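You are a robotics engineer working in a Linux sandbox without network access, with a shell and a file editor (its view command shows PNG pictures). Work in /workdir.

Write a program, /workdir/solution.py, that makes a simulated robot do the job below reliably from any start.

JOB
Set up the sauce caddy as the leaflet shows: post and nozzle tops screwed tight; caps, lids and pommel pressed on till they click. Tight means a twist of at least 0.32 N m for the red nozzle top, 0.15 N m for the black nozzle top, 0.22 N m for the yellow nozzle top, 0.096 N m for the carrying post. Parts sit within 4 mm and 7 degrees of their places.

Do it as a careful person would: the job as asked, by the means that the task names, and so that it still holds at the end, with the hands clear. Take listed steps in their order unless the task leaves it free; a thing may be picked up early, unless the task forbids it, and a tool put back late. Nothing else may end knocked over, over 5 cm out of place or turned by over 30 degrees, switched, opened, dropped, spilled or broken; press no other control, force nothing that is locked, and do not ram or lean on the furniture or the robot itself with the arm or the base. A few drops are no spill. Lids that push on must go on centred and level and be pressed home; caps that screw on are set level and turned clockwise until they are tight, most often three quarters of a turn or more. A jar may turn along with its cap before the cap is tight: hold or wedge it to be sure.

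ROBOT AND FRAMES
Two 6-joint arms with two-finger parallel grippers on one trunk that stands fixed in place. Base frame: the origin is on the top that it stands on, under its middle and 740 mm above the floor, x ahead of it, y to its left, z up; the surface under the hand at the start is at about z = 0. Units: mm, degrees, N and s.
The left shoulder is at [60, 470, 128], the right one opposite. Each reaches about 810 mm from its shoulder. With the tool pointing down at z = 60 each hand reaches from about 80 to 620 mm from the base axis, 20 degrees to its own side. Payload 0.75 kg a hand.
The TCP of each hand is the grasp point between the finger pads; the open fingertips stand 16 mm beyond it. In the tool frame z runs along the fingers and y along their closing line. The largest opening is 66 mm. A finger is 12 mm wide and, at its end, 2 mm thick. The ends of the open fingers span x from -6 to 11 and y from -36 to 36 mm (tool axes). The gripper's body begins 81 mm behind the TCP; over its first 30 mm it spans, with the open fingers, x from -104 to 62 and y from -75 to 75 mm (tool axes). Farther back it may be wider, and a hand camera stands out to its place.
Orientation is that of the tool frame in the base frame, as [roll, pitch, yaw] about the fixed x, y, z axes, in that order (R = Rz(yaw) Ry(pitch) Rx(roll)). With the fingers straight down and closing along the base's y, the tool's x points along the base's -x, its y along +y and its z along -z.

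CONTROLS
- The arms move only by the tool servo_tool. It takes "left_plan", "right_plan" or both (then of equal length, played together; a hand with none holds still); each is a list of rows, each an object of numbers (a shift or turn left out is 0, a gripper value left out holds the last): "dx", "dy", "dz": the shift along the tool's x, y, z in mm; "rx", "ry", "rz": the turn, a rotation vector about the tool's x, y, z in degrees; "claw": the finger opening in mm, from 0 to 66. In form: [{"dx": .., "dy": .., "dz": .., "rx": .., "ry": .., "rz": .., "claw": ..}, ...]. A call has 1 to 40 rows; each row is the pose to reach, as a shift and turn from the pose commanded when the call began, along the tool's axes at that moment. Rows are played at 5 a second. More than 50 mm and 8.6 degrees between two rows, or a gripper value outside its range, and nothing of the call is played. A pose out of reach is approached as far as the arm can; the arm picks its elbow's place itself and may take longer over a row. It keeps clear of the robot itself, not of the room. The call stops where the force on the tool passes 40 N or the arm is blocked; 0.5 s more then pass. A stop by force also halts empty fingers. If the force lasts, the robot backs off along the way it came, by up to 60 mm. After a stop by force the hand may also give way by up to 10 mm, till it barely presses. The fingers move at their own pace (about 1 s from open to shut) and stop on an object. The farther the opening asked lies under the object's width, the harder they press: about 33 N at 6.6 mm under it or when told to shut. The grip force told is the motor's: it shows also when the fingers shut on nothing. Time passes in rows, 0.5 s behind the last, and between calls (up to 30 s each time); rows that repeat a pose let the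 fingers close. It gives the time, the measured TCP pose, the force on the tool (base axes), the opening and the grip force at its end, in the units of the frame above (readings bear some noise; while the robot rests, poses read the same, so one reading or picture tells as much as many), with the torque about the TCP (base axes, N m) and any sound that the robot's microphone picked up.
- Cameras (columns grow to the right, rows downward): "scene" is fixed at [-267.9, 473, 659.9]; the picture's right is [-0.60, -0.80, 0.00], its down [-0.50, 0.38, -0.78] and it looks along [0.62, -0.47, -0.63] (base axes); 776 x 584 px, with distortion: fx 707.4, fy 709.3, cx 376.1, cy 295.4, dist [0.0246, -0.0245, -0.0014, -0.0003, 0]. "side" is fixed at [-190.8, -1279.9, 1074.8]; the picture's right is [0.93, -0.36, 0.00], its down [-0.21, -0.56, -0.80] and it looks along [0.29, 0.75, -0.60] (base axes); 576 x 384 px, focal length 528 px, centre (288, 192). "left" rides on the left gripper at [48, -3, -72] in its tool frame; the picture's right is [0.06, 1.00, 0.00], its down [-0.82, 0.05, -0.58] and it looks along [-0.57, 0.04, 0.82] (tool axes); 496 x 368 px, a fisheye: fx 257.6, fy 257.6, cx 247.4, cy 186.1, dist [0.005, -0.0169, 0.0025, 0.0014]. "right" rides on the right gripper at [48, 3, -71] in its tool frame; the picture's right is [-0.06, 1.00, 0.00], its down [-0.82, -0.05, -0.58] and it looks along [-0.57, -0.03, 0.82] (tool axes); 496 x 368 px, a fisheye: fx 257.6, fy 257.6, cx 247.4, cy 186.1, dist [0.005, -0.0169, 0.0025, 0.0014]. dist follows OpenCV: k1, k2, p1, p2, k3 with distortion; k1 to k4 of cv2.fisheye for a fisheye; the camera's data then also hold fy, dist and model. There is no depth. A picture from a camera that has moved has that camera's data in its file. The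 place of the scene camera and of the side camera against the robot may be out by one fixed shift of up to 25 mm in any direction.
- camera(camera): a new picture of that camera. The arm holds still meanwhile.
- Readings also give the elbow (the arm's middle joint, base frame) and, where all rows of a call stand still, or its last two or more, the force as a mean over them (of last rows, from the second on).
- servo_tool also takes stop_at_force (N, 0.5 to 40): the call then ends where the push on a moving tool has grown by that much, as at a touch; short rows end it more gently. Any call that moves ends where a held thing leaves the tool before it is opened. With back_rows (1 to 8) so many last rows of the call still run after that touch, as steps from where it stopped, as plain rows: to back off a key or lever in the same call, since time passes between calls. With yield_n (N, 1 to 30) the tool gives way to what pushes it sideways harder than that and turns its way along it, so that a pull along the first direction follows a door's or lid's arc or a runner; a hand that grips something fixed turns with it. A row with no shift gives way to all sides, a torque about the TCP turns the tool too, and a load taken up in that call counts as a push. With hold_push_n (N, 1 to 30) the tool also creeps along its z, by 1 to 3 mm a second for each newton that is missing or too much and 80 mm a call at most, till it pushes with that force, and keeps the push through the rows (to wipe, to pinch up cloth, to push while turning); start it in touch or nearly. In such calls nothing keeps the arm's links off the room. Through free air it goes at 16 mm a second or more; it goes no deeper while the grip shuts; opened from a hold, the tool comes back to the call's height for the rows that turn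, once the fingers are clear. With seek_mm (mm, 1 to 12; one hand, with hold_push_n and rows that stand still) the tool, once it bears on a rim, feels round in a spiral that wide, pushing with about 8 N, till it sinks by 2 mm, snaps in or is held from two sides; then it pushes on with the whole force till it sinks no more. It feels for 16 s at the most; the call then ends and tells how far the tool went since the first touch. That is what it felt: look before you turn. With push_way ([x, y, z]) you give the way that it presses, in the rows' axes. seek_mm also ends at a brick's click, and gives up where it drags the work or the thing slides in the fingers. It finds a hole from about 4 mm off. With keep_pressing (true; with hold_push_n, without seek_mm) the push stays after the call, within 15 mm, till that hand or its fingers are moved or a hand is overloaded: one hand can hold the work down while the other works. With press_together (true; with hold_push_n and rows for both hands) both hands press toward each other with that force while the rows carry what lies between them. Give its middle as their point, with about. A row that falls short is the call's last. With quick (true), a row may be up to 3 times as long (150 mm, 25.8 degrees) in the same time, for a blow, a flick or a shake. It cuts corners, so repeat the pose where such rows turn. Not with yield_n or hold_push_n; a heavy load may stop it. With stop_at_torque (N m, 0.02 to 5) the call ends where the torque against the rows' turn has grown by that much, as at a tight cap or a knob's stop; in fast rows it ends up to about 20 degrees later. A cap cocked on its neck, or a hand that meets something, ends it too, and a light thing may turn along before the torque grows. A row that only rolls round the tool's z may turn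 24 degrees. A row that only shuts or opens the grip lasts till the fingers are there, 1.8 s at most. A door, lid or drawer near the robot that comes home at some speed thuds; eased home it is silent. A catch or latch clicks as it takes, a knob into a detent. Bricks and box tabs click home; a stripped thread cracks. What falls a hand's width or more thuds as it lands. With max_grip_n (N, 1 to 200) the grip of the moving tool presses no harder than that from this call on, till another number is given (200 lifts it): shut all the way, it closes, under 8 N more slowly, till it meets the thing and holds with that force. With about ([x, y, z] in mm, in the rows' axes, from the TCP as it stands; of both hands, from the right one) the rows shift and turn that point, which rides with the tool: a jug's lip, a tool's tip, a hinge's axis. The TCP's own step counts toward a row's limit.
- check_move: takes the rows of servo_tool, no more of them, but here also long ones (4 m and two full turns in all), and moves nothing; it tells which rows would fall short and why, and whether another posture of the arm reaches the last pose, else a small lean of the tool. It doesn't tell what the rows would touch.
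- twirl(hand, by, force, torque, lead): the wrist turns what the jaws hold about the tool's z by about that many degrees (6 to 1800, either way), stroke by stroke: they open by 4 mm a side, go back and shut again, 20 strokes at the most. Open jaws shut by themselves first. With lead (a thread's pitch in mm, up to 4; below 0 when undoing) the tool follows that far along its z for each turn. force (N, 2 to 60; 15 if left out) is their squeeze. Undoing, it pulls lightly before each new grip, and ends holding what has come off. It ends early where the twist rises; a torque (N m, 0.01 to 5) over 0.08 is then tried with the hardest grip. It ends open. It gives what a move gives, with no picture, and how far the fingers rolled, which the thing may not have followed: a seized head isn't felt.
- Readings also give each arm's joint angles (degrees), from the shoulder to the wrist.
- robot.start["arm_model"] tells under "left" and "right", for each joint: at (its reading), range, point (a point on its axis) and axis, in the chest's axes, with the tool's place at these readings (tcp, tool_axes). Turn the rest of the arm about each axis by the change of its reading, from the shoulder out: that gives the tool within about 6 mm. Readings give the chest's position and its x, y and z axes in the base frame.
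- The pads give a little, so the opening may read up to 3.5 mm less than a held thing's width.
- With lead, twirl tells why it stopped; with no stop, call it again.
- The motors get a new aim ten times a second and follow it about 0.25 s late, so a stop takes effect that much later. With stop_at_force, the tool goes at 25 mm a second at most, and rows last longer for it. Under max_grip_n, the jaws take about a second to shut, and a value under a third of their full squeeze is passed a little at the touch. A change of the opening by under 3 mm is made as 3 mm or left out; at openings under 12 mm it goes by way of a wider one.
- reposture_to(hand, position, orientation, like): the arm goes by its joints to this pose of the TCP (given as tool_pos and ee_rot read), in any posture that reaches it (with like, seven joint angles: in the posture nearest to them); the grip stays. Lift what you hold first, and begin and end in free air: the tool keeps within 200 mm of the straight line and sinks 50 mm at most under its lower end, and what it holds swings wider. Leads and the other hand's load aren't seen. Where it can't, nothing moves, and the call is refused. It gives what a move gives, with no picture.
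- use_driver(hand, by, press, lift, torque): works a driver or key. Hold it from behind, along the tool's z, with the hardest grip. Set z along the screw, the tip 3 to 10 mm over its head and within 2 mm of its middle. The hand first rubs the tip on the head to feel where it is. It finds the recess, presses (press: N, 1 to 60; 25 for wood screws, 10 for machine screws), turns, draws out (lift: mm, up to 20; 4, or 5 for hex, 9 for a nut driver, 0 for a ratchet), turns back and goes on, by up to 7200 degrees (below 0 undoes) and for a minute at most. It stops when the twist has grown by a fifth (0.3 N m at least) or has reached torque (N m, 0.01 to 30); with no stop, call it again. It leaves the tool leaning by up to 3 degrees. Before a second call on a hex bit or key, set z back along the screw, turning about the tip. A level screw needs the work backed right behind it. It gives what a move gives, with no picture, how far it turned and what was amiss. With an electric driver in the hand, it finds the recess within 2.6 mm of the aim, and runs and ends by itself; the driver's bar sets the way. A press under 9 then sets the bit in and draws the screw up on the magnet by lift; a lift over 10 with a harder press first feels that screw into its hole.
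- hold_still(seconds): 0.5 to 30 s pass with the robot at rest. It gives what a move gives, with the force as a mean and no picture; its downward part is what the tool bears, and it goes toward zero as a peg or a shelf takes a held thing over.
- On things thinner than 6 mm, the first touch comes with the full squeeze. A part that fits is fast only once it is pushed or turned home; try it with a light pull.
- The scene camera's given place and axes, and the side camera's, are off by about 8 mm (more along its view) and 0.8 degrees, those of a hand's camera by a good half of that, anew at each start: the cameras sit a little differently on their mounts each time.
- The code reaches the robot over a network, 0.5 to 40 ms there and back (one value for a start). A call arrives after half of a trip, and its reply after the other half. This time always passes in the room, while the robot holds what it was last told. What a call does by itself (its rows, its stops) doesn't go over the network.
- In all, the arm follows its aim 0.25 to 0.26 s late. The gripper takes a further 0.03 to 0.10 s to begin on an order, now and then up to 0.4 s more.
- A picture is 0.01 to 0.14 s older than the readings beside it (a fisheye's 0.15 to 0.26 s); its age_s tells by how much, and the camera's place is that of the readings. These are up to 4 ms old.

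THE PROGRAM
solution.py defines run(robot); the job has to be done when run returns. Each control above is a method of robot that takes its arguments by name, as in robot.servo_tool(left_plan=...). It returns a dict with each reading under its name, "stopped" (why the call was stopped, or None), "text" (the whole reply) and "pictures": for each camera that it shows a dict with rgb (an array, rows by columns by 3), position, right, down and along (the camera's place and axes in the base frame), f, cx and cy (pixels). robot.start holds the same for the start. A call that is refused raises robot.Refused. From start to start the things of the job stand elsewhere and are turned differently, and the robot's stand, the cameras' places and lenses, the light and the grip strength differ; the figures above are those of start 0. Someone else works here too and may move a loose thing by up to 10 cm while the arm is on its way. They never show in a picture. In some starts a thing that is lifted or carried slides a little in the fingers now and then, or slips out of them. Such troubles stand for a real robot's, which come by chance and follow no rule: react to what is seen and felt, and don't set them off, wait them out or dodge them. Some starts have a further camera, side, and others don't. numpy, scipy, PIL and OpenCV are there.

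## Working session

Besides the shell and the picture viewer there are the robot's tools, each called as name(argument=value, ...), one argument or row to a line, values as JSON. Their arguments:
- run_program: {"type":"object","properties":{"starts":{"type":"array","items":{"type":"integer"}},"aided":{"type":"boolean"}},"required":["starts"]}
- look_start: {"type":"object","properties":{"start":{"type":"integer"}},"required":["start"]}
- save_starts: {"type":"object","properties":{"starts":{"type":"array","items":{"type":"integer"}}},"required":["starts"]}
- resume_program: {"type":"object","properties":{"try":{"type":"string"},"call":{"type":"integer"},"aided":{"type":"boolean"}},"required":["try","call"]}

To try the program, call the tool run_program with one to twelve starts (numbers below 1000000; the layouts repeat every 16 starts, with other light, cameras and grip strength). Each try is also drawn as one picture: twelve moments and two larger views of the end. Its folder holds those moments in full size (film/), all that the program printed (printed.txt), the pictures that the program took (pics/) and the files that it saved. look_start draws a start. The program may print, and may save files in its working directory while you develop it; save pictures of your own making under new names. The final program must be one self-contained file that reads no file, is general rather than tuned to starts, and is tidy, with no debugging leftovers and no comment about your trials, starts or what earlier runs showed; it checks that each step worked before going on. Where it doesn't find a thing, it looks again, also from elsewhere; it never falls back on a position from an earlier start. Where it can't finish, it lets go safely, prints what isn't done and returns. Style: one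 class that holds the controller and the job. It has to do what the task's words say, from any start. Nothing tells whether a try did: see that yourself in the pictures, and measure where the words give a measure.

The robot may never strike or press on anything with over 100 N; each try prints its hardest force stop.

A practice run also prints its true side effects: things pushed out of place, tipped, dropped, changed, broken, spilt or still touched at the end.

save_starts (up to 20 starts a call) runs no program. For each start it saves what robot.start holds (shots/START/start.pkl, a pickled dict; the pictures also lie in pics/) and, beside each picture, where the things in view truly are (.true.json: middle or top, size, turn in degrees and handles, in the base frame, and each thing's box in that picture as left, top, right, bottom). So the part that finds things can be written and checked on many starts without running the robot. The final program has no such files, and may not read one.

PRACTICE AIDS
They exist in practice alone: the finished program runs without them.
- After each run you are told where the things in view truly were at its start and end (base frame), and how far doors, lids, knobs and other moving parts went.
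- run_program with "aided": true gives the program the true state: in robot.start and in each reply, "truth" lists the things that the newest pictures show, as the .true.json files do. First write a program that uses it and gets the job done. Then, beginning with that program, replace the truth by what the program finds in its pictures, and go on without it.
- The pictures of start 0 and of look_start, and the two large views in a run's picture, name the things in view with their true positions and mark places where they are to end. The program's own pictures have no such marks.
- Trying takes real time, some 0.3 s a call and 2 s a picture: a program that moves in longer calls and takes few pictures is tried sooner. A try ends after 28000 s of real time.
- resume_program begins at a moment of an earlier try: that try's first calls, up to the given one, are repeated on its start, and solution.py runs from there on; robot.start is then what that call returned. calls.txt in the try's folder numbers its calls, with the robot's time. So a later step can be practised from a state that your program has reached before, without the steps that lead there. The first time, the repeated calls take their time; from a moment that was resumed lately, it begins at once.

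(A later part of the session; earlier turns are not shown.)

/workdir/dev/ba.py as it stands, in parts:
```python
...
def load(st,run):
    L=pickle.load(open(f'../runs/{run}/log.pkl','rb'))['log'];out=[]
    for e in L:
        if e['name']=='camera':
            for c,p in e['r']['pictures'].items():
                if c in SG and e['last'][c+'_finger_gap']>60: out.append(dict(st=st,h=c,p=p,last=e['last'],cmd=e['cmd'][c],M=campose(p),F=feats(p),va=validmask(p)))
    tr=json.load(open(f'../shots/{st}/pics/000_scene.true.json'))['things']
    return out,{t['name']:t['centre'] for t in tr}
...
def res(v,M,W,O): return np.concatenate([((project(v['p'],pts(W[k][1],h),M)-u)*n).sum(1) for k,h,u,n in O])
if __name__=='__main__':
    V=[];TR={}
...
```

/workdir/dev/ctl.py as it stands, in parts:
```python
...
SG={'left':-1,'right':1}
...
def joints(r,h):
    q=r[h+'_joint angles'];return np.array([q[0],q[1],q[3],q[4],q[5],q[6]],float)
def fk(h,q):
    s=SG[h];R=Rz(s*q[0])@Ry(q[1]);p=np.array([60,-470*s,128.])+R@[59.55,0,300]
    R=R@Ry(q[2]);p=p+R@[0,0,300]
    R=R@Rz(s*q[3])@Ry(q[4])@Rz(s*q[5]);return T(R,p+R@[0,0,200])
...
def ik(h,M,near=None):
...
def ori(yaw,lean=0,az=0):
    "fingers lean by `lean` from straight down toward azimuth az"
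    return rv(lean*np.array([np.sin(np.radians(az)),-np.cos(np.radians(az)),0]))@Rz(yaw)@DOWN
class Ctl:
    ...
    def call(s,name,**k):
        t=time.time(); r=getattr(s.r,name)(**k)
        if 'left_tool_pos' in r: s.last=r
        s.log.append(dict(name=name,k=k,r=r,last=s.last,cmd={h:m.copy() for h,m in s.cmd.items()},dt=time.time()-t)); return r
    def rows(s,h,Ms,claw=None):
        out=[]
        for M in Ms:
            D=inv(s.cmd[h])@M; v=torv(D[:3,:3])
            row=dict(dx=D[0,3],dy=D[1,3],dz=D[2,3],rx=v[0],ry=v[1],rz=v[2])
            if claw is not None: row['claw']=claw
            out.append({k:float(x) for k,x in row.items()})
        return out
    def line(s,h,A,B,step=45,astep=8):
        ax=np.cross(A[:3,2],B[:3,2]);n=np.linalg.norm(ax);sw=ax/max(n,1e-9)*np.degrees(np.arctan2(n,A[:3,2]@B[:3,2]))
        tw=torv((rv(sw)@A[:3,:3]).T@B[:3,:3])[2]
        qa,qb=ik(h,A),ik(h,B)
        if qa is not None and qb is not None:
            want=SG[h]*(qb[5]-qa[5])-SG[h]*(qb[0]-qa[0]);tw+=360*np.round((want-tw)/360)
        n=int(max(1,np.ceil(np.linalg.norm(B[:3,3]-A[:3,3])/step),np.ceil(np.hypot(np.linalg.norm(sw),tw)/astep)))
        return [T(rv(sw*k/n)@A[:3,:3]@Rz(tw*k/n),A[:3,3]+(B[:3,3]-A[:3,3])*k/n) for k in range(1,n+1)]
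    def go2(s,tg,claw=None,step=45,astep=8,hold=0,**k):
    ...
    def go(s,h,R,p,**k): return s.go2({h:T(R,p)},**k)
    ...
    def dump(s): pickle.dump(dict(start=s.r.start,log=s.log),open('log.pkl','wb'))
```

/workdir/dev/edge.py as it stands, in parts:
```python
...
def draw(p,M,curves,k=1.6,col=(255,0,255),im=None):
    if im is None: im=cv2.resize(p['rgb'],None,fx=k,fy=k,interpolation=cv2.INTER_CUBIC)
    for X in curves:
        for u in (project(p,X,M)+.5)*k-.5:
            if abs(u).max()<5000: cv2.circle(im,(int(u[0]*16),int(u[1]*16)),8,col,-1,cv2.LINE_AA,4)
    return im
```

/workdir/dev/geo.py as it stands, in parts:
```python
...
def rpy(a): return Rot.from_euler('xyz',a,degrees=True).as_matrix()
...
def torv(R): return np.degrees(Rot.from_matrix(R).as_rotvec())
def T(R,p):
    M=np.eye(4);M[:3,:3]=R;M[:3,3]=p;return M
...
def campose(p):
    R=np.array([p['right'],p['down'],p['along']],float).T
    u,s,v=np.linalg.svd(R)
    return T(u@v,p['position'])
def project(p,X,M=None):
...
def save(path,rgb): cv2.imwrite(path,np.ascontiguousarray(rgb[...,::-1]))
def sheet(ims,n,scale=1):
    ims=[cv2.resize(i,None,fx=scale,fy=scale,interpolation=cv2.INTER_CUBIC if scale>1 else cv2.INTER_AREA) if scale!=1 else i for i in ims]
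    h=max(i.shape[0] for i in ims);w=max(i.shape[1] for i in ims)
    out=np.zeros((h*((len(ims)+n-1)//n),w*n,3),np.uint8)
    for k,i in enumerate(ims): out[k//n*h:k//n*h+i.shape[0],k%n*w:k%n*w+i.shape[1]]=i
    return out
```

run_program(
  starts=[4],
)

```text
start 4: the program ran to its end; ended at 63 s after 51 calls; force stops 0; side effects: none; picture: runs/005_start4/film.png
truly, at the start (base frame, mm): red squeeze bottle middle [456.0, 384.0, 57.0], turned 64.0 degrees; black squeeze bottle middle [407.0, 295.0, 66.0], turned -90.0 degrees; yellow squeeze bottle middle [223.0, 368.0, 57.0], turned 129.0 degrees; green relish pot middle [385.0, -294.0, 31.0], turned 19.0 degrees; relish spoon middle [427.0, 60.0, 60.0], turned -90.0 degrees; orange relish pot middle [209.0, -277.0, 31.0], turned 119.0 degrees; relish spoon middle [427.0, 10.0, 60.0], turned -90.0 degrees; blue relish pot middle [298.0, -287.0, 31.0], turned 21.0 degrees; relish spoon middle [427.0, -40.0, 60.0], turned -90.0 degrees; red nozzle top middle [381.0, 209.0, 31.0], turned 64.0 degrees; red tip cap middle [193.0, 155.0, 16.0], turned 167.0 degrees; black nozzle top middle [207.0, 239.0, 31.0], turned -56.0 degrees; black tip cap middle [419.0, 130.0, 16.0], turned 92.0 degrees; yellow nozzle top middle [317.0, 218.0, 31.0], turned -90.0 degrees; yellow tip cap middle [438.0, 176.0, 16.0], turned 1.0 degrees; green pot lid middle [227.0, -375.0, 15.0], turned -90.0 degrees
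truly, at the end (base frame, mm): red squeeze bottle middle [456.0, 384.0, 57.0], turned 64.0 degrees; black squeeze bottle middle [407.0, 295.0, 66.0], turned -90.0 degrees; yellow squeeze bottle middle [223.0, 368.0, 57.0], turned 129.0 degrees; green relish pot middle [385.0, -294.0, 31.0], turned 19.0 degrees; relish spoon middle [427.0, 60.0, 60.0], turned -90.0 degrees; orange relish pot middle [209.0, -277.0, 31.0], turned 119.0 degrees; relish spoon middle [427.0, 10.0, 60.0], turned -90.0 degrees; blue relish pot middle [298.0, -287.0, 31.0], turned 21.0 degrees; relish spoon middle [427.0, -40.0, 60.0], turned -90.0 degrees; red nozzle top middle [381.0, 209.0, 31.0], turned 64.0 degrees; red tip cap middle [193.0, 155.0, 16.0], turned 167.0 degrees; black nozzle top middle [207.0, 239.0, 31.0], turned -56.0 degrees; black tip cap middle [419.0, 130.0, 16.0], turned 92.0 degrees; yellow nozzle top middle [317.0, 218.0, 31.0], turned -90.0 degrees; yellow tip cap middle [438.0, 176.0, 16.0], turned 1.0 degrees; green pot lid middle [227.0, -375.0, 15.0], turned -90.0 degrees
```

```bash
cd /workdir/dev; cat ../runs/005_start4/out.txt; python3 -c "
from geo import *
L=pickle.load(open('../runs/005_start4/log.pkl','rb'))['log']
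ims=[p['rgb'] for e in L if e['name']=='camera' for p in e['r']['pictures'].values()]
print(len(ims))
save('../tmp/a.png',sheet(ims[:9],3));save('../tmp/b.png',sheet(ims[9:],3))
"
```

```text
17
```

View /workdir/tmp/a.png

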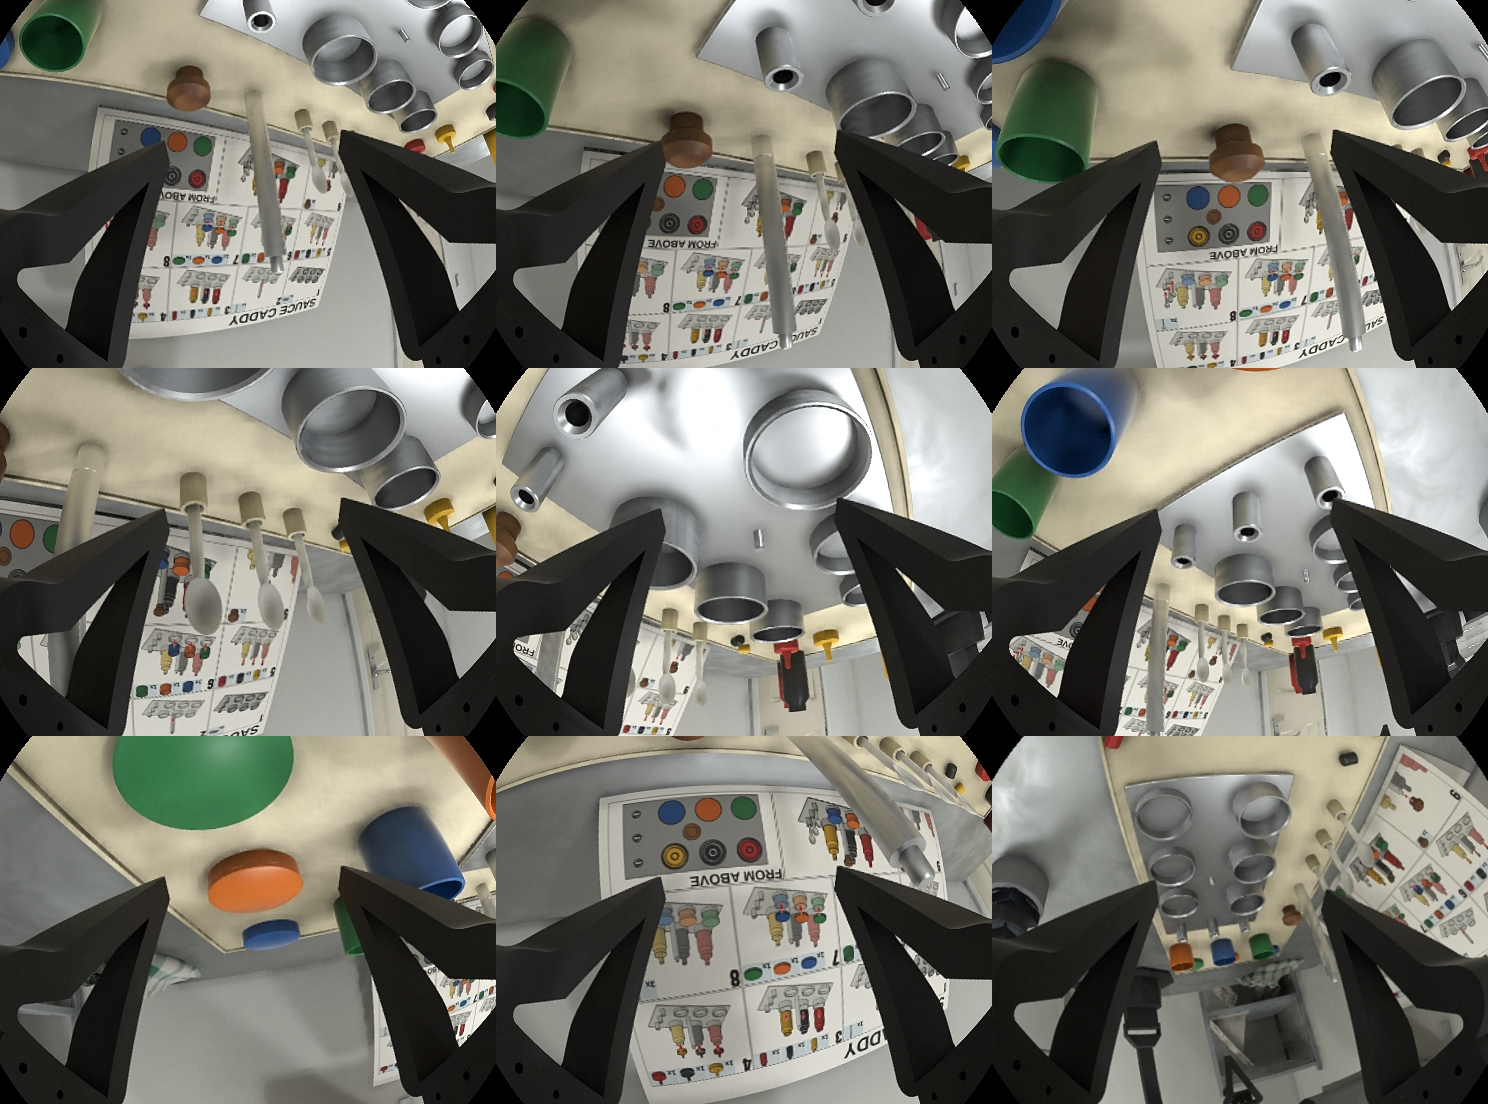

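View /workdir/tmp/b.png

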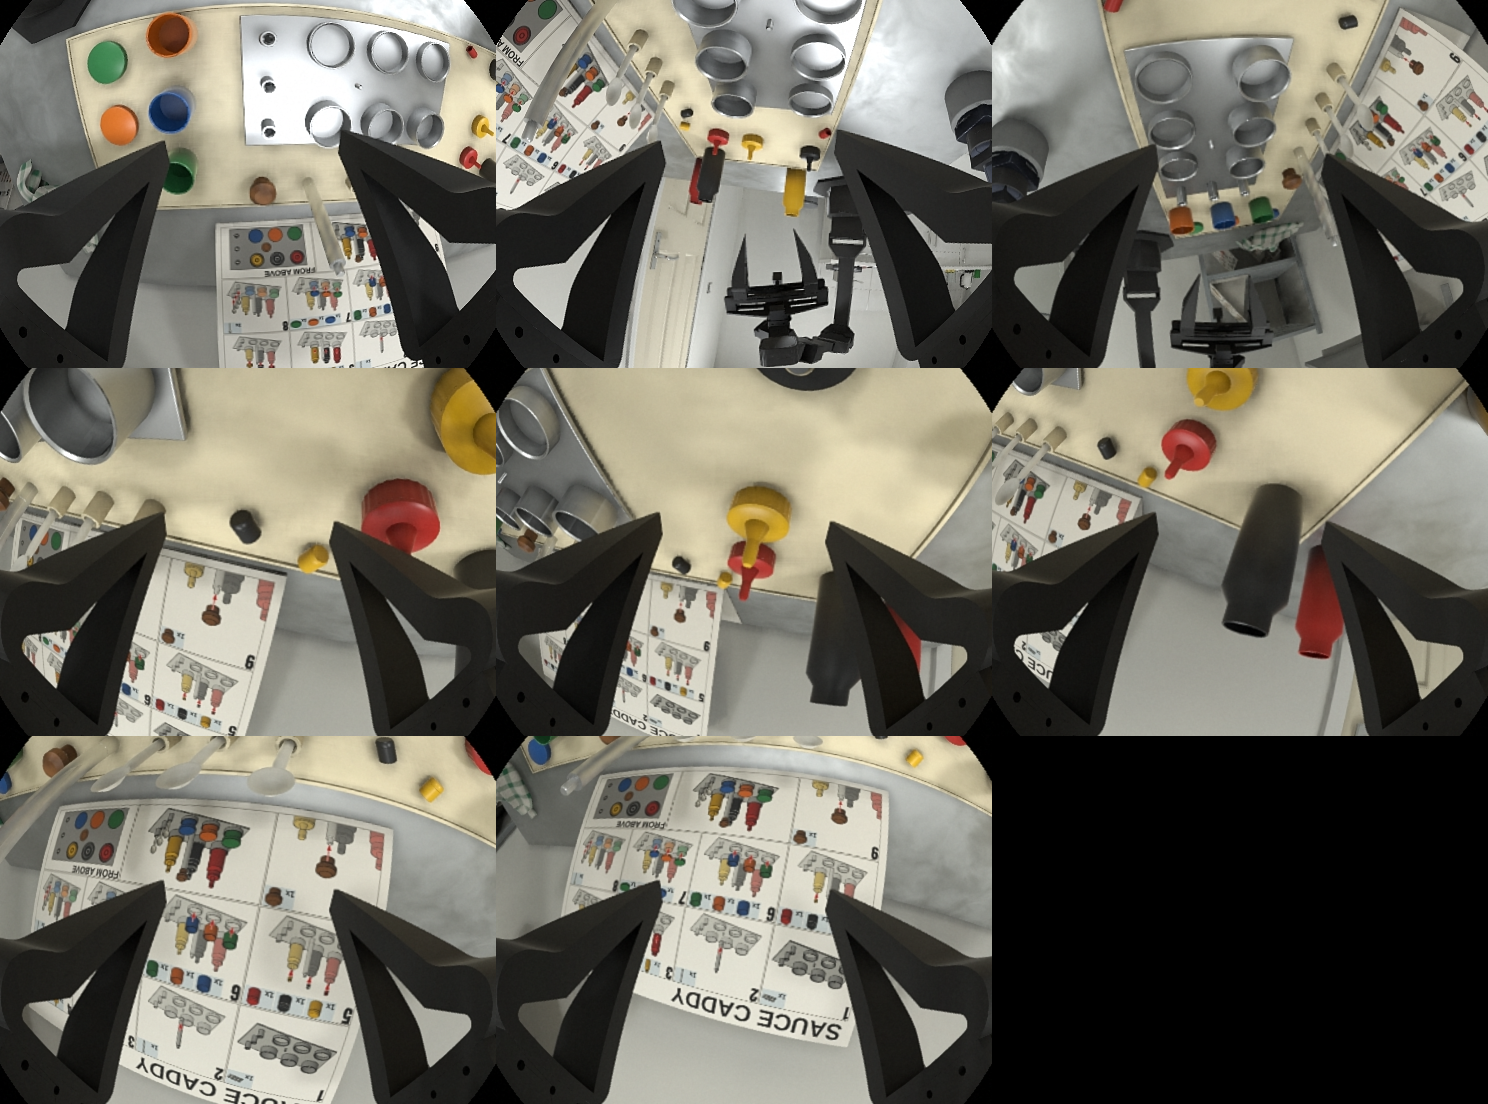

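```bash
cd /workdir/dev
cat > t5.py <<'EOF'
import ba
from ba import *
from scipy.optimize import least_squares
P,V=pickle.load(open('ba.pkl','rb'))
N,tr=load(4,'005_start4');ba.TR={4:tr}
for h in SG:
    S=[v for v in V if v['st']==4 and v['h']==h][1:]
    def tool(v): return T(rpy(v['last'][h+'_ee_rot']),v['last'][h+'_tool_pos'])
    X=inv(tool(S[0]))@campose(S[0]['p']);sg=np.array([4,4,4,.6,.6,.6]+[2]*6+[3,3,3.])
    def pred(v,x):
        M=fk(h,ik(h,tool(v))+x[6:12])@T(rv(x[3:6]),x[:3])@X;M[:3,3]+=x[12:];return M
    def err(x): return np.r_[np.concatenate([np.r_[(pred(v,x*sg)-v['M'])[:3,3]/.4,torv(pred(v,x*sg)[:3,:3]@v['M'][:3,:3].T)/.08] for v in S]),x]
    x=least_squares(err,np.zeros(15)).x*sg
    for v in N:
        if v['h']==h: v['M']=pred(v,x);v['X']=T(rv(x[3:6]),x[:3])@X
    for v in S: v['X']=T(rv(x[3:6]),x[:3])@X
    print(h,(T(rv(x[3:6]),x[:3])@X).round(3))
pickle.dump([{k:x for k,x in v.items() if k not in('F','va')} for v in N],open('side.pkl','wb'))
EOF
python3 t5.py; cat > t6.py <<'EOF'
from edge import *
N=pickle.load(open('side.pkl','rb'))
def side(v,x,y,z0,z1,w,s):
    d=np.array([x,y])-v['M'][:2,3];d/=np.linalg.norm(d);u=np.array([d[1],-d[0]])
    Z,U=np.meshgrid(np.arange(z1,z0,-1/s),np.arange(-w,w,1/s),indexing='ij')
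    uv=project(v['p'],np.stack([x+U*u[0],y+U*u[1],Z],-1),v['M']).astype(np.float32)
    im=cv2.remap(v['p']['rgb'],uv[...,0],uv[...,1],cv2.INTER_CUBIC);im=(255*(im/255)**.7).astype(np.uint8)
    for z in range(int(np.ceil(z0/5))*5,int(z1),5):
        for a in range(-int(w//5)*5,int(w),5): cv2.circle(im,(int((a+w)*s),int((z1-z)*s)),1 if a and z%10==0 or a==0 else 0,(255,0,255) if a else (0,255,255),-1)
        if z%10==0: cv2.putText(im,str(z),(0,int((z1-z)*s)+4),0,.4,(255,0,0),1)
    return im
def row(ims):
    h=max(i.shape[0] for i in ims);return np.hstack([np.pad(i,((0,h-i.shape[0]),(0,4),(0,0))) for i in ims])
def col(rs):
    w=max(i.shape[1] for i in rs);return np.vstack([np.pad(i,((0,4),(0,w-i.shape[1]),(0,0))) for i in rs])
if __name__=='__main__':
  save('../tmp/a.png',col([row([side(N[2],427,-110,0,190,20,3.4),side(N[1],427,-110,130,190,15,8),side(N[3],427,-40,0,118,20,5.4),side(N[14],407,295,0,130,32,5),side(N[14],456,384,70,125,32,5),side(N[4],277,-55,5,35,12,8)]),
  row([side(N[2],427,-175,0,52,25,6),side(N[13],317,218,0,62,26,6),side(N[12],419,130,0,32,16,7),side(N[6],317,-375,0,32,34,5),side(N[2],385,-294,0,62,32,4)])]))
EOF
python3 t6.py
```

```text
left [[ 5.7000e-02 -8.2100e-01 -5.6800e-01  5.0486e+01]
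 [ 9.9800e-01  4.4000e-02  3.7000e-02 -3.5050e+00]
 [-5.0000e-03 -5.7000e-01  8.2200e-01 -7.0910e+01]
 [ 0.0000e+00  0.0000e+00  0.0000e+00  1.0000e+00]]
right [[-5.6000e-02 -8.1600e-01 -5.7500e-01  4.5167e+01]
 [ 9.9800e-01 -4.7000e-02 -2.9000e-02  4.2500e-01]
 [-3.0000e-03 -5.7600e-01  8.1800e-01 -6.9922e+01]
 [ 0.0000e+00  0.0000e+00  0.0000e+00  1.0000e+00]]
```

View /workdir/tmp/a.png

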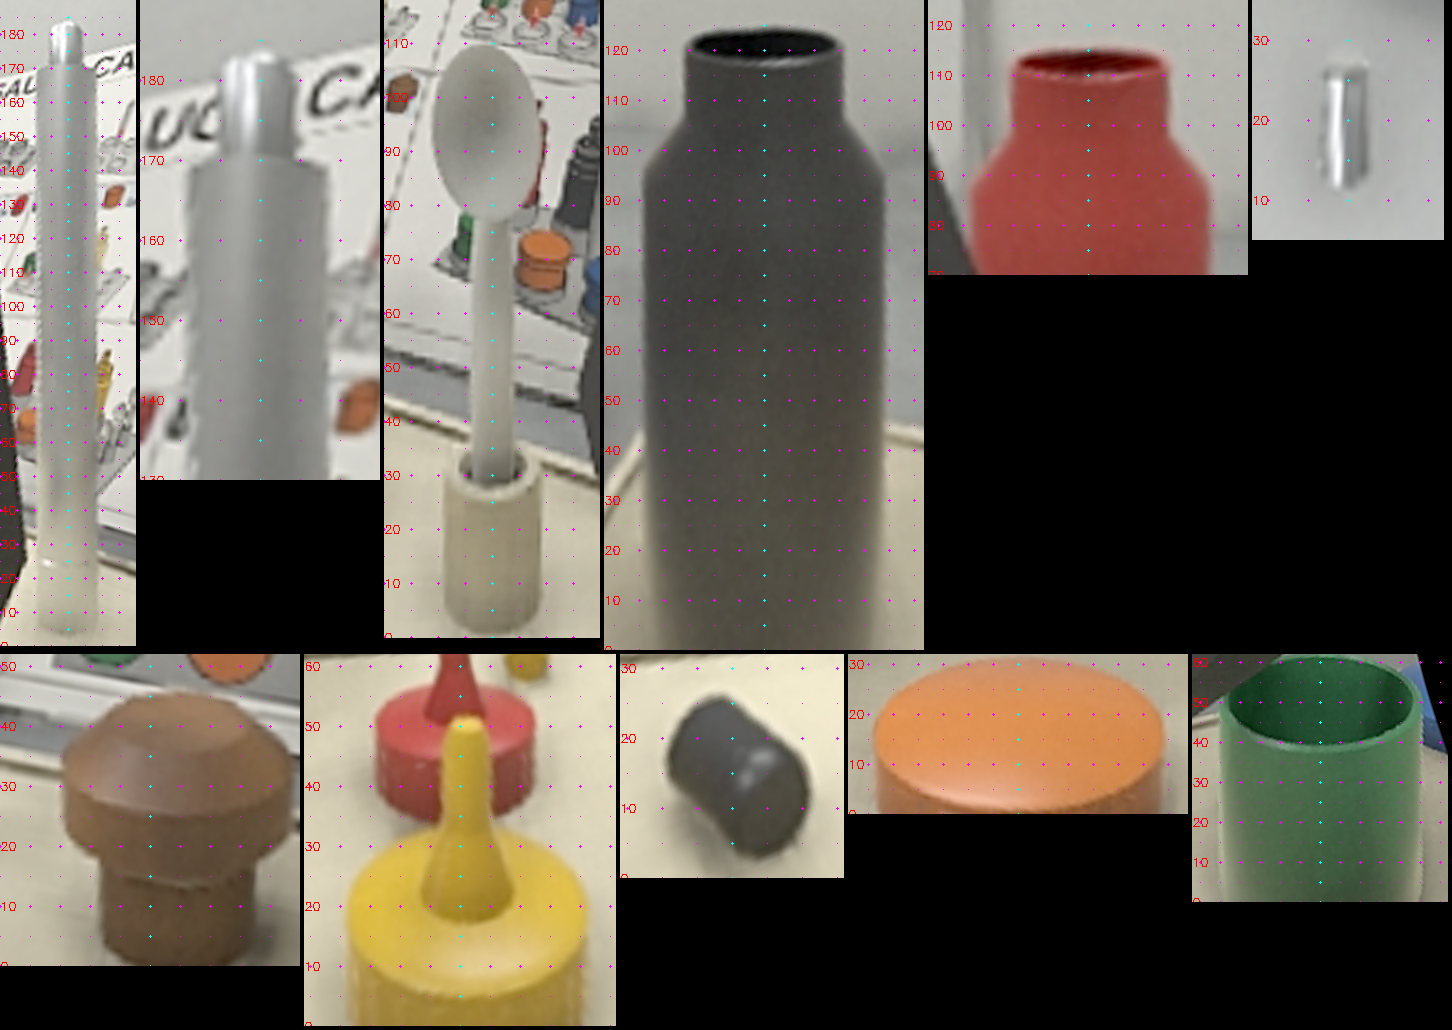

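```bash
cd /workdir/dev
cat > t7.py <<'EOF'
from edge import *
from scipy.optimize import least_squares
P,V=pickle.load(open('ba.pkl','rb'))
def tool(v): return T(rpy(v['last'][v['h']+'_ee_rot']),v['last'][v['h']+'_tool_pos'])
out=[];ims=[]
for st in(4,10):
  for h in SG:
    S=[v for v in V if v['st']==st and v['h']==h][1:]
    X=inv(tool(S[0]))@campose(S[0]['p']);sg=np.array([6,6,6,.4,.4,.4]+[2]*6+[5,5,5.])
    def pred(v,x):
        M=fk(h,ik(h,tool(v))+x[6:12])@T(rv(x[3:6]),[0,0,0])@T(np.eye(3),-X[:3,3])@X
        M=fk(h,ik(h,tool(v))+x[6:12])@T(rv(x[3:6])@X[:3,:3],X[:3,3]+x[:3]);M[:3,3]+=x[12:];return M
    def err(x): return np.r_[np.concatenate([np.r_[(pred(v,x*sg)-v['M'])[:3,3]/.4,torv(pred(v,x*sg)[:3,:3]@v['M'][:3,:3].T)/.08] for v in S]),x]
    x=least_squares(err,np.zeros(15),loss='soft_l1').x*sg;Xc=T(rv(x[3:6])@X[:3,:3],X[:3,3]+x[:3]);print(st,h,Xc[:3,3].round(1),x[3:6].round(2))
    p=dict(S[0]['p']);p['rgb']=np.percentile([v['p']['rgb'] for v in S],85,axis=0).astype(np.uint8);out.append((p,Xc))
    k=3;im=cv2.resize((255*(p['rgb']/255)**.6).astype(np.uint8),None,fx=k,fy=k,interpolation=cv2.INTER_CUBIC)
    im=draw(p,Xc,[np.linspace([-6,s*33,z],[6,s*33,z],7) for s in(1,-1) for z in(16,0,-20)]+[np.linspace([x,s*33,16],[x,s*33,-50],23) for s in(1,-1) for x in(-6,6)],k,im=im)
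    ims.append(im[330:780,330:1130])
pickle.dump(out,open('fing.pkl','wb'))
save('../tmp/a.png',sheet(ims,2))
N=pickle.load(open('side.pkl','rb'))
# gripper seen by the other hand
v=N[10];G=tool(dict(last=v['last'],h='left'));s=3.5
Z,Y=np.meshgrid(np.arange(30,-140,-1/s),np.arange(-95,95,1/s),indexing='ij')
uv=project(v['p'],np.stack([0*Y,Y,Z],-1)@G[:3,:3].T+G[:3,3],v['M']).astype(np.float32)
im=cv2.remap(v['p']['rgb'],uv[...,0],uv[...,1],cv2.INTER_CUBIC);im=(255*(im/255)**.6).astype(np.uint8)
for z in range(-130,30,10):
    for y in range(-90,95,10): cv2.circle(im,(int((y+95)*s),int((30-z)*s)),2 if y==0 or z==0 else 1,(255,0,255),-1)
a=cv2.imread('../shots/10/pics/000_scene.png')[0:250,130:430,::-1];a=cv2.resize((255*(a/255)**.6).astype(np.uint8),None,fx=2.4,fy=2.4,interpolation=cv2.INTER_CUBIC)
save('../tmp/b.png',sheet([im,a],2))
EOF
python3 t7.py
```

```text
4 left [ 50.5  -3.6 -71.2] [-0.3   0.36  0.07]
4 right [ 45.2   0.5 -69.9] [-0.21 -0.07 -0.05]
10 left [ 47.2  -1.1 -73.8] [-0.1   0.08 -0.04]
10 right [ 58.7  -0.3 -71.8] [-0.05  0.39  0.05]
```

View /workdir/tmp/a.png

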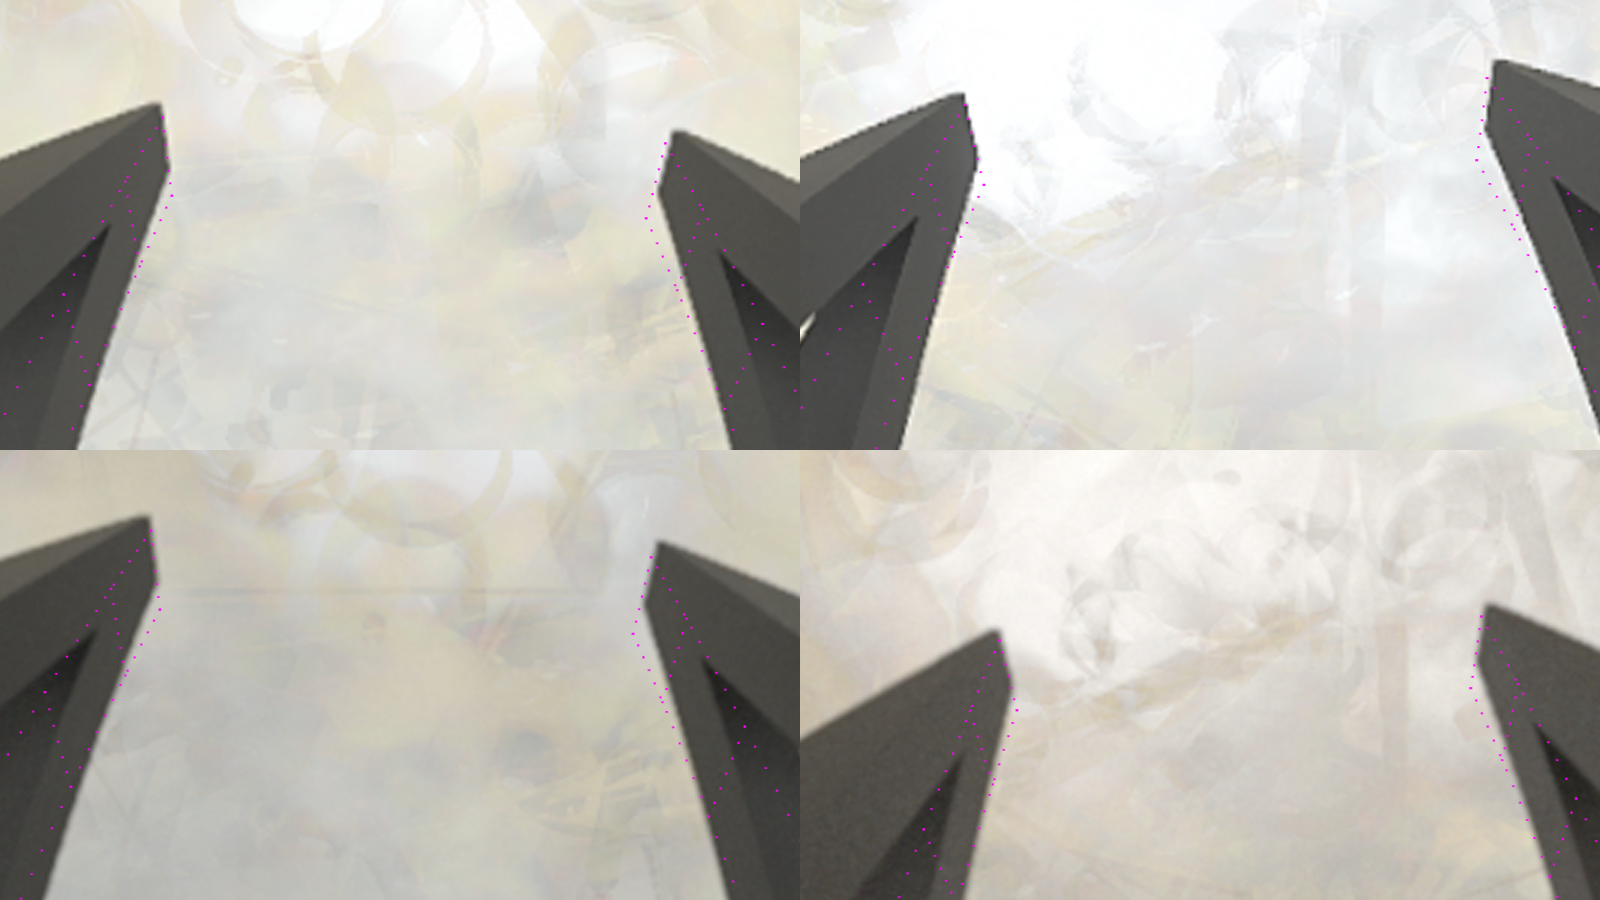

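View /workdir/tmp/b.png

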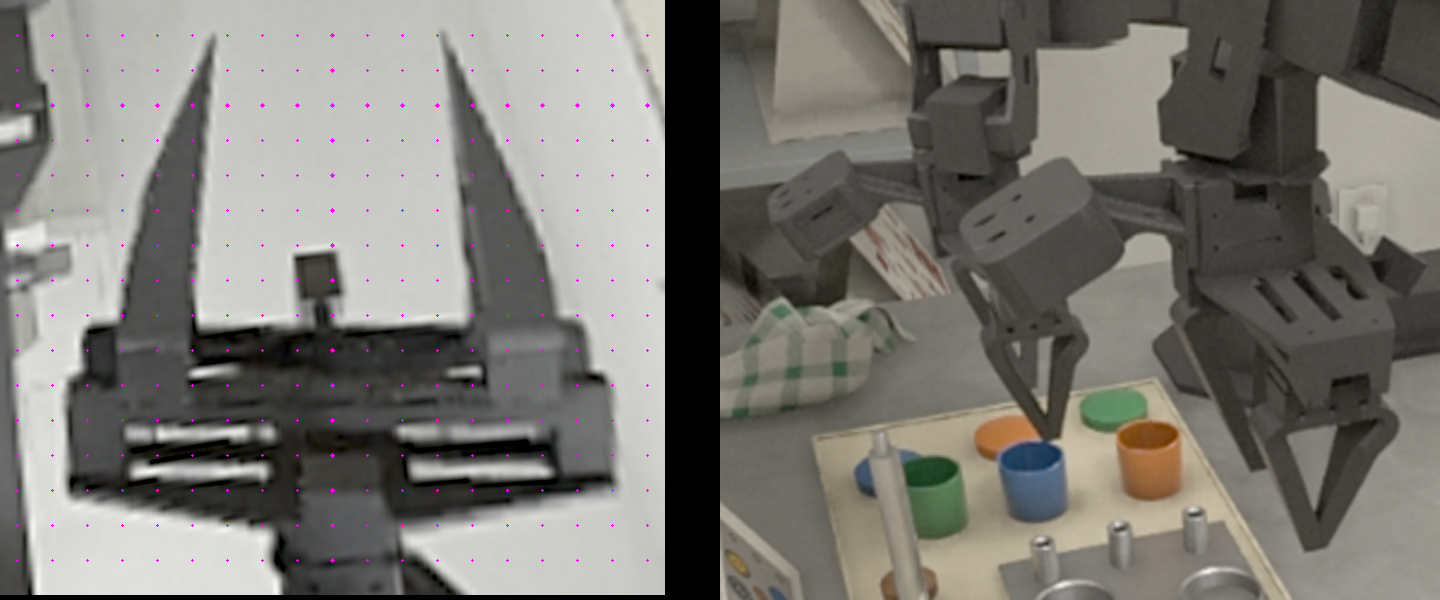

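```bash
cd /workdir/dev
cat > ../solution.py <<'EOF'
import sys; sys.path.insert(0,'/workdir/dev')
from ctl import *
def run(robot):
    c=Ctl(robot); sys.stdout=open('out.txt','w')
    c.go2({'left':T(ori(0),[260,400,260])})
    h='right'
    for p in ([290,-30,170],[270,-300,150]):
        c.go(h,ori(30),p,hold=2)
        q0=ik(h,c.cmd[h])
        def to(*ds):
            Ms=[fk(h,q0+d) for d in ds];rows=c.rows(h,Ms);c.cmd[h]=Ms[-1];c.call('servo_tool',right_plan=rows)
        for d in list(np.arange(1,9)*.25)+[2]*2+list(2-np.arange(1,17)*.25)+[-2]*2+list(-2+np.arange(1,9)*.25): to(d)
        c.call('hold_still',seconds=3)
        for d in (4,0,-4,0,1,0,-1,0): to(d); to(d)
        to(3);to(-2,1.5,-1.1,.8,-.6,.4,-.25,.1,0)
        to(-3);to(2,-1.5,1.1,-.8,.6,-.4,.25,-.1,0)
    c.dump()
EOF
```

```text
(no output)
```

run_program(
  starts=[4,10],
)

```text
start 4: the program crashed; ended at 33 s after 40 calls; force stops 0; side effects: none; picture: runs/006_start4/film.png
truly, at the start (base frame, mm): red squeeze bottle middle [456.0, 384.0, 57.0], turned 64.0 degrees; black squeeze bottle middle [407.0, 295.0, 66.0], turned -90.0 degrees; yellow squeeze bottle middle [223.0, 368.0, 57.0], turned 129.0 degrees; green relish pot middle [385.0, -294.0, 31.0], turned 19.0 degrees; relish spoon middle [427.0, 60.0, 60.0], turned -90.0 degrees; orange relish pot middle [209.0, -277.0, 31.0], turned 119.0 degrees; relish spoon middle [427.0, 10.0, 60.0], turned -90.0 degrees; blue relish pot middle [298.0, -287.0, 31.0], turned 21.0 degrees; relish spoon middle [427.0, -40.0, 60.0], turned -90.0 degrees; red nozzle top middle [381.0, 209.0, 31.0], turned 64.0 degrees; red tip cap middle [193.0, 155.0, 16.0], turned 167.0 degrees; black nozzle top middle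 [207.0, 239.0, 31.0], turned -56.0 degrees; black tip cap middle [419.0, 130.0, 16.0], turned 92.0 degrees; yellow nozzle top middle [317.0, 218.0, 31.0], turned -90.0 degrees; yellow tip cap middle [438.0, 176.0, 16.0], turned 1.0 degrees; green pot lid middle [227.0, -375.0, 15.0], turned -90.0 degrees
truly, at the end (base frame, mm): red squeeze bottle middle [456.0, 384.0, 57.0], turned 64.0 degrees; black squeeze bottle middle [407.0, 295.0, 66.0], turned -90.0 degrees; yellow squeeze bottle middle [223.0, 368.0, 57.0], turned 129.0 degrees; green relish pot middle [385.0, -294.0, 31.0], turned 19.0 degrees; relish spoon middle [427.0, 60.0, 60.0], turned -90.0 degrees; orange relish pot middle [209.0, -277.0, 31.0], turned 119.0 degrees; relish spoon middle [427.0, 10.0, 60.0], turned -90.0 degrees; blue relish pot middle [298.0, -287.0, 31.0], turned 21.0 degrees; relish spoon middle [427.0, -40.0, 60.0], turned -90.0 degrees; red nozzle top middle [381.0, 209.0, 31.0], turned 64.0 degrees; red tip cap middle [193.0, 155.0, 16.0], turned 167.0 degrees; black nozzle top middle [207.0, 239.0, 31.0], turned -56.0 degrees; black tip cap middle [419.0, 130.0, 16.0], turned 92.0 degrees; yellow nozzle top middle [317.0, 218.0, 31.0], turned -90.0 degrees; yellow tip cap middle [438.0, 176.0, 16.0], turned 1.0 degrees; green pot lid middle [227.0, -375.0, 15.0], turned -90.0 degrees
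Traceback (most recent call last):
  File "solution.py", line 14, in run
    for d in (4,0,-4,0,1,0,-1,0): to(d); to(d)
                                  ~~^^^
  File "solution.py", line 11, in to
    Ms=[fk(h,q0+d) for d in ds];rows=c.rows(h,Ms);c.cmd[h]=Ms[-1];c.call('servo_tool',right_plan=rows)
                                                                  ~~~~~~^^^^^^^^^^^^^^^^^^^^^^^^^^^^^^
  File "/workdir/dev/ctl.py", line 38, in call
    t=time.time(); r=getattr(s.r,name)(**k)
                     ~~~~~~~~~~~~~~~~~^^^^^
Refused: row 1 steps farther than a row can; nothing moved

start 10: the program crashed; ended at 33 s after 40 calls; force stops 0; side effects: none; picture: runs/006_start10/film.png
truly, at the start (base frame, mm): red squeeze bottle middle [476.0, 393.0, 57.0], turned -156.0 degrees; black squeeze bottle middle [431.0, 245.0, 66.0], turned -123.0 degrees; yellow squeeze bottle middle [141.0, 250.0, 57.0], turned 120.0 degrees; green relish pot middle [393.0, -280.0, 31.0], turned -7.0 degrees; relish spoon middle [427.0, 60.0, 60.0], turned -90.0 degrees; orange relish pot middle [227.0, -275.0, 31.0], turned -90.0 degrees; relish spoon middle [427.0, 10.0, 60.0], turned -90.0 degrees; blue relish pot middle [317.0, -275.0, 31.0], turned -90.0 degrees; relish spoon middle [427.0, -40.0, 60.0], turned -90.0 degrees; red nozzle top middle [345.0, 288.0, 31.0], turned -80.0 degrees; red tip cap middle [143.0, 49.0, 7.0], turned 19.0 degrees; black nozzle top middle [227.0, 218.0, 31.0], turned -90.0 degrees; black tip cap middle [315.0, 373.0, 7.0], turned 158.0 degrees; yellow nozzle top middle [317.0, 218.0, 31.0], turned -90.0 degrees; yellow tip cap middle [391.0, 172.0, 16.0], turned -68.0 degrees; green pot lid middle [227.0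, -392.0, 15.0], turned -22.0 degrees
truly, at the end (base frame, mm): red squeeze bottle middle [476.0, 393.0, 57.0], turned -156.0 degrees; black squeeze bottle middle [431.0, 245.0, 66.0], turned -123.0 degrees; yellow squeeze bottle middle [141.0, 250.0, 57.0], turned 120.0 degrees; green relish pot middle [393.0, -280.0, 31.0], turned -7.0 degrees; relish spoon middle [427.0, 60.0, 60.0], turned -90.0 degrees; orange relish pot middle [227.0, -275.0, 31.0], turned -90.0 degrees; relish spoon middle [427.0, 10.0, 60.0], turned -90.0 degrees; blue relish pot middle [317.0, -275.0, 31.0], turned -90.0 degrees; relish spoon middle [427.0, -40.0, 60.0], turned -90.0 degrees; red nozzle top middle [345.0, 288.0, 31.0], turned -80.0 degrees; red tip cap middle [143.0, 49.0, 7.0], turned 19.0 degrees; black nozzle top middle [227.0, 218.0, 31.0], turned -90.0 degrees; black tip cap middle [315.0, 373.0, 7.0], turned 158.0 degrees; yellow nozzle top middle [317.0, 218.0, 31.0], turned -90.0 degrees; yellow tip cap middle [391.0, 172.0, 16.0], turned -68.0 degrees; green pot lid middle [227.0, -392.0, 15.0], turned -22.0 degrees
Traceback (most recent call last):
  File "solution.py", line 14, in run
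    for d in (4,0,-4,0,1,0,-1,0): to(d); to(d)
                                  ~~^^^
  File "solution.py", line 11, in to
    Ms=[fk(h,q0+d) for d in ds];rows=c.rows(h,Ms);c.cmd[h]=Ms[-1];c.call('servo_tool',right_plan=rows)
                                                                  ~~~~~~^^^^^^^^^^^^^^^^^^^^^^^^^^^^^^
  File "/workdir/dev/ctl.py", line 38, in call
    t=time.time(); r=getattr(s.r,name)(**k)
                     ~~~~~~~~~~~~~~~~~^^^^^
Refused: row 1 steps farther than a row can; nothing moved
```

```bash
cd /workdir/dev; cat > plot.py <<'EOF'
import numpy as np,cv2
def plot(series,w=760,h=150,title='',lim=None):
    im=np.full((h,w,3),255,np.uint8);a=np.concatenate([np.asarray(s,float) for s in series]);lo,hi=lim or (a.min(),a.max());hi+=1e-6
    Y=lambda v:int(h-6-(v-lo)/(hi-lo)*(h-12))
    st=10**np.floor(np.log10((hi-lo)/1.5))
    for g in np.arange(np.ceil(lo/st),hi/st)*st: cv2.line(im,(0,Y(g)),(w,Y(g)),(220,220,220));cv2.putText(im,'%g'%round(g,3),(0,Y(g)),0,.3,(90,90,90))
    for s,c in zip(series,[(0,0,0),(255,0,0),(0,150,0),(0,0,255),(200,120,0),(160,0,160)]):
        P=np.array([[20+i*(w-25)//max(1,len(s)-1),Y(v)] for i,v in enumerate(s)],np.int32);cv2.polylines(im,[P],False,c,1,cv2.LINE_AA)
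        for p in P: cv2.circle(im,tuple(map(int,p)),1,c,-1)
    cv2.putText(im,title,(w//2,10),0,.4,(0,0,0));return im
EOF
python3 -c "
from ctl import *
from plot import *
ims=[]
D={}
for st in(4,10):
    L=pickle.load(open(f'../runs/006_start{st}/log.pkl','rb'))['log'][1:]
    Q=np.array([(joints(e['r'],'right')+ik('right',T(rpy(e['r']['right_ee_rot']),e['r']['right_tool_pos'])))/2 for e in L]);C=np.array([ik('right',e['cmd']['right']) for e in L]);D[st]=Q,C
n=len(Q)//2
for j in range(6):
    for s in(slice(0,n),slice(n,None)):
        C=D[4][1][s,j];ims.append(plot([(C-C[0])/2,C-D[4][0][s,j],D[10][1][s,j]-D[10][0][s,j]],title=f'j{j+1} black cmd/2, red/green cmd-q',h=170))
save('../tmp/a.png',sheet(ims,2))
"
```

```text
Traceback (most recent call last):
  File "<string>", line 7, in <module>
    L=pickle.load(open(f'../runs/006_start{st}/log.pkl','rb'))['log'][1:]
                  ~~~~^^^^^^^^^^^^^^^^^^^^^^^^^^^^^^^^^^^^^^^
FileNotFoundError: [Errno 2] No such file or directory: '../runs/006_start4/log.pkl'
```

View /workdir/tmp/a.png

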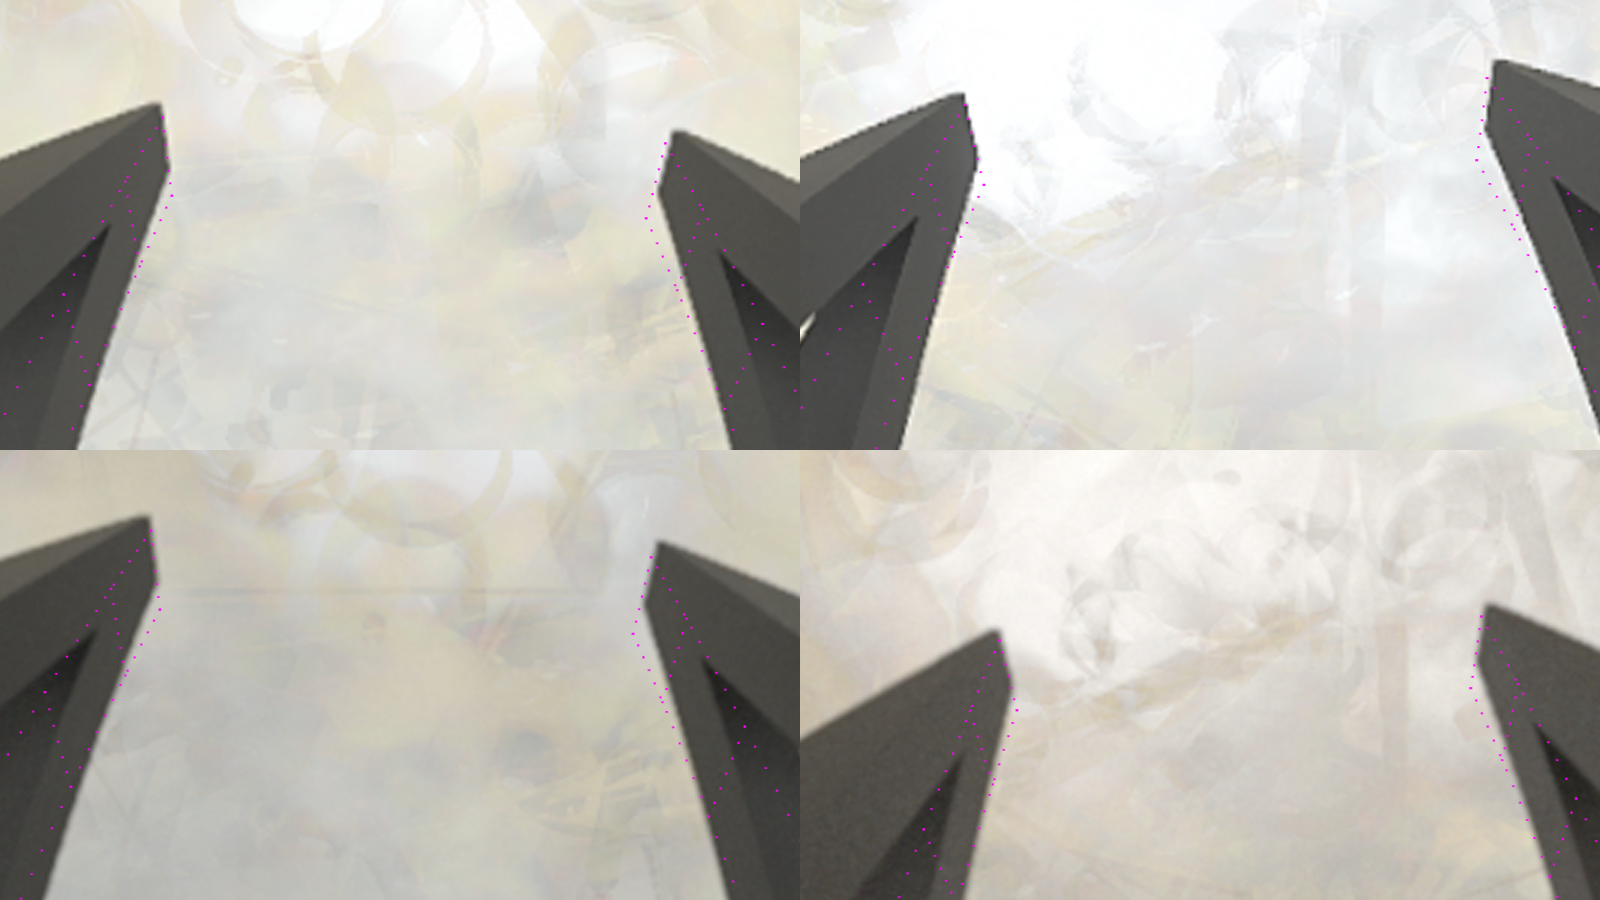

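```bash
cd /workdir; python3 - <<'EOF'
s=open('solution.py').read()
s=s.replace("for d in (4,0,-4,0,1,0,-1,0): to(d); to(d)","for d in (1.5,0,-1.5,0,1,0,-1,0): to(d); to(d)")
s=s.replace("to(3);to(-2,1.5,-1.1,.8,-.6,.4,-.25,.1,0)","to(1,2);to(.5,-.8,.6,-.45,.3,-.2,.1,0)").replace("to(-3);to(2,-1.5,1.1,-.8,.6,-.4,.25,-.1,0)","to(-1,-2);to(-.5,.8,-.6,.45,-.3,.2,-.1,0)")
open('solution.py','w').write(s)
EOF
```

```text
(no output)
```

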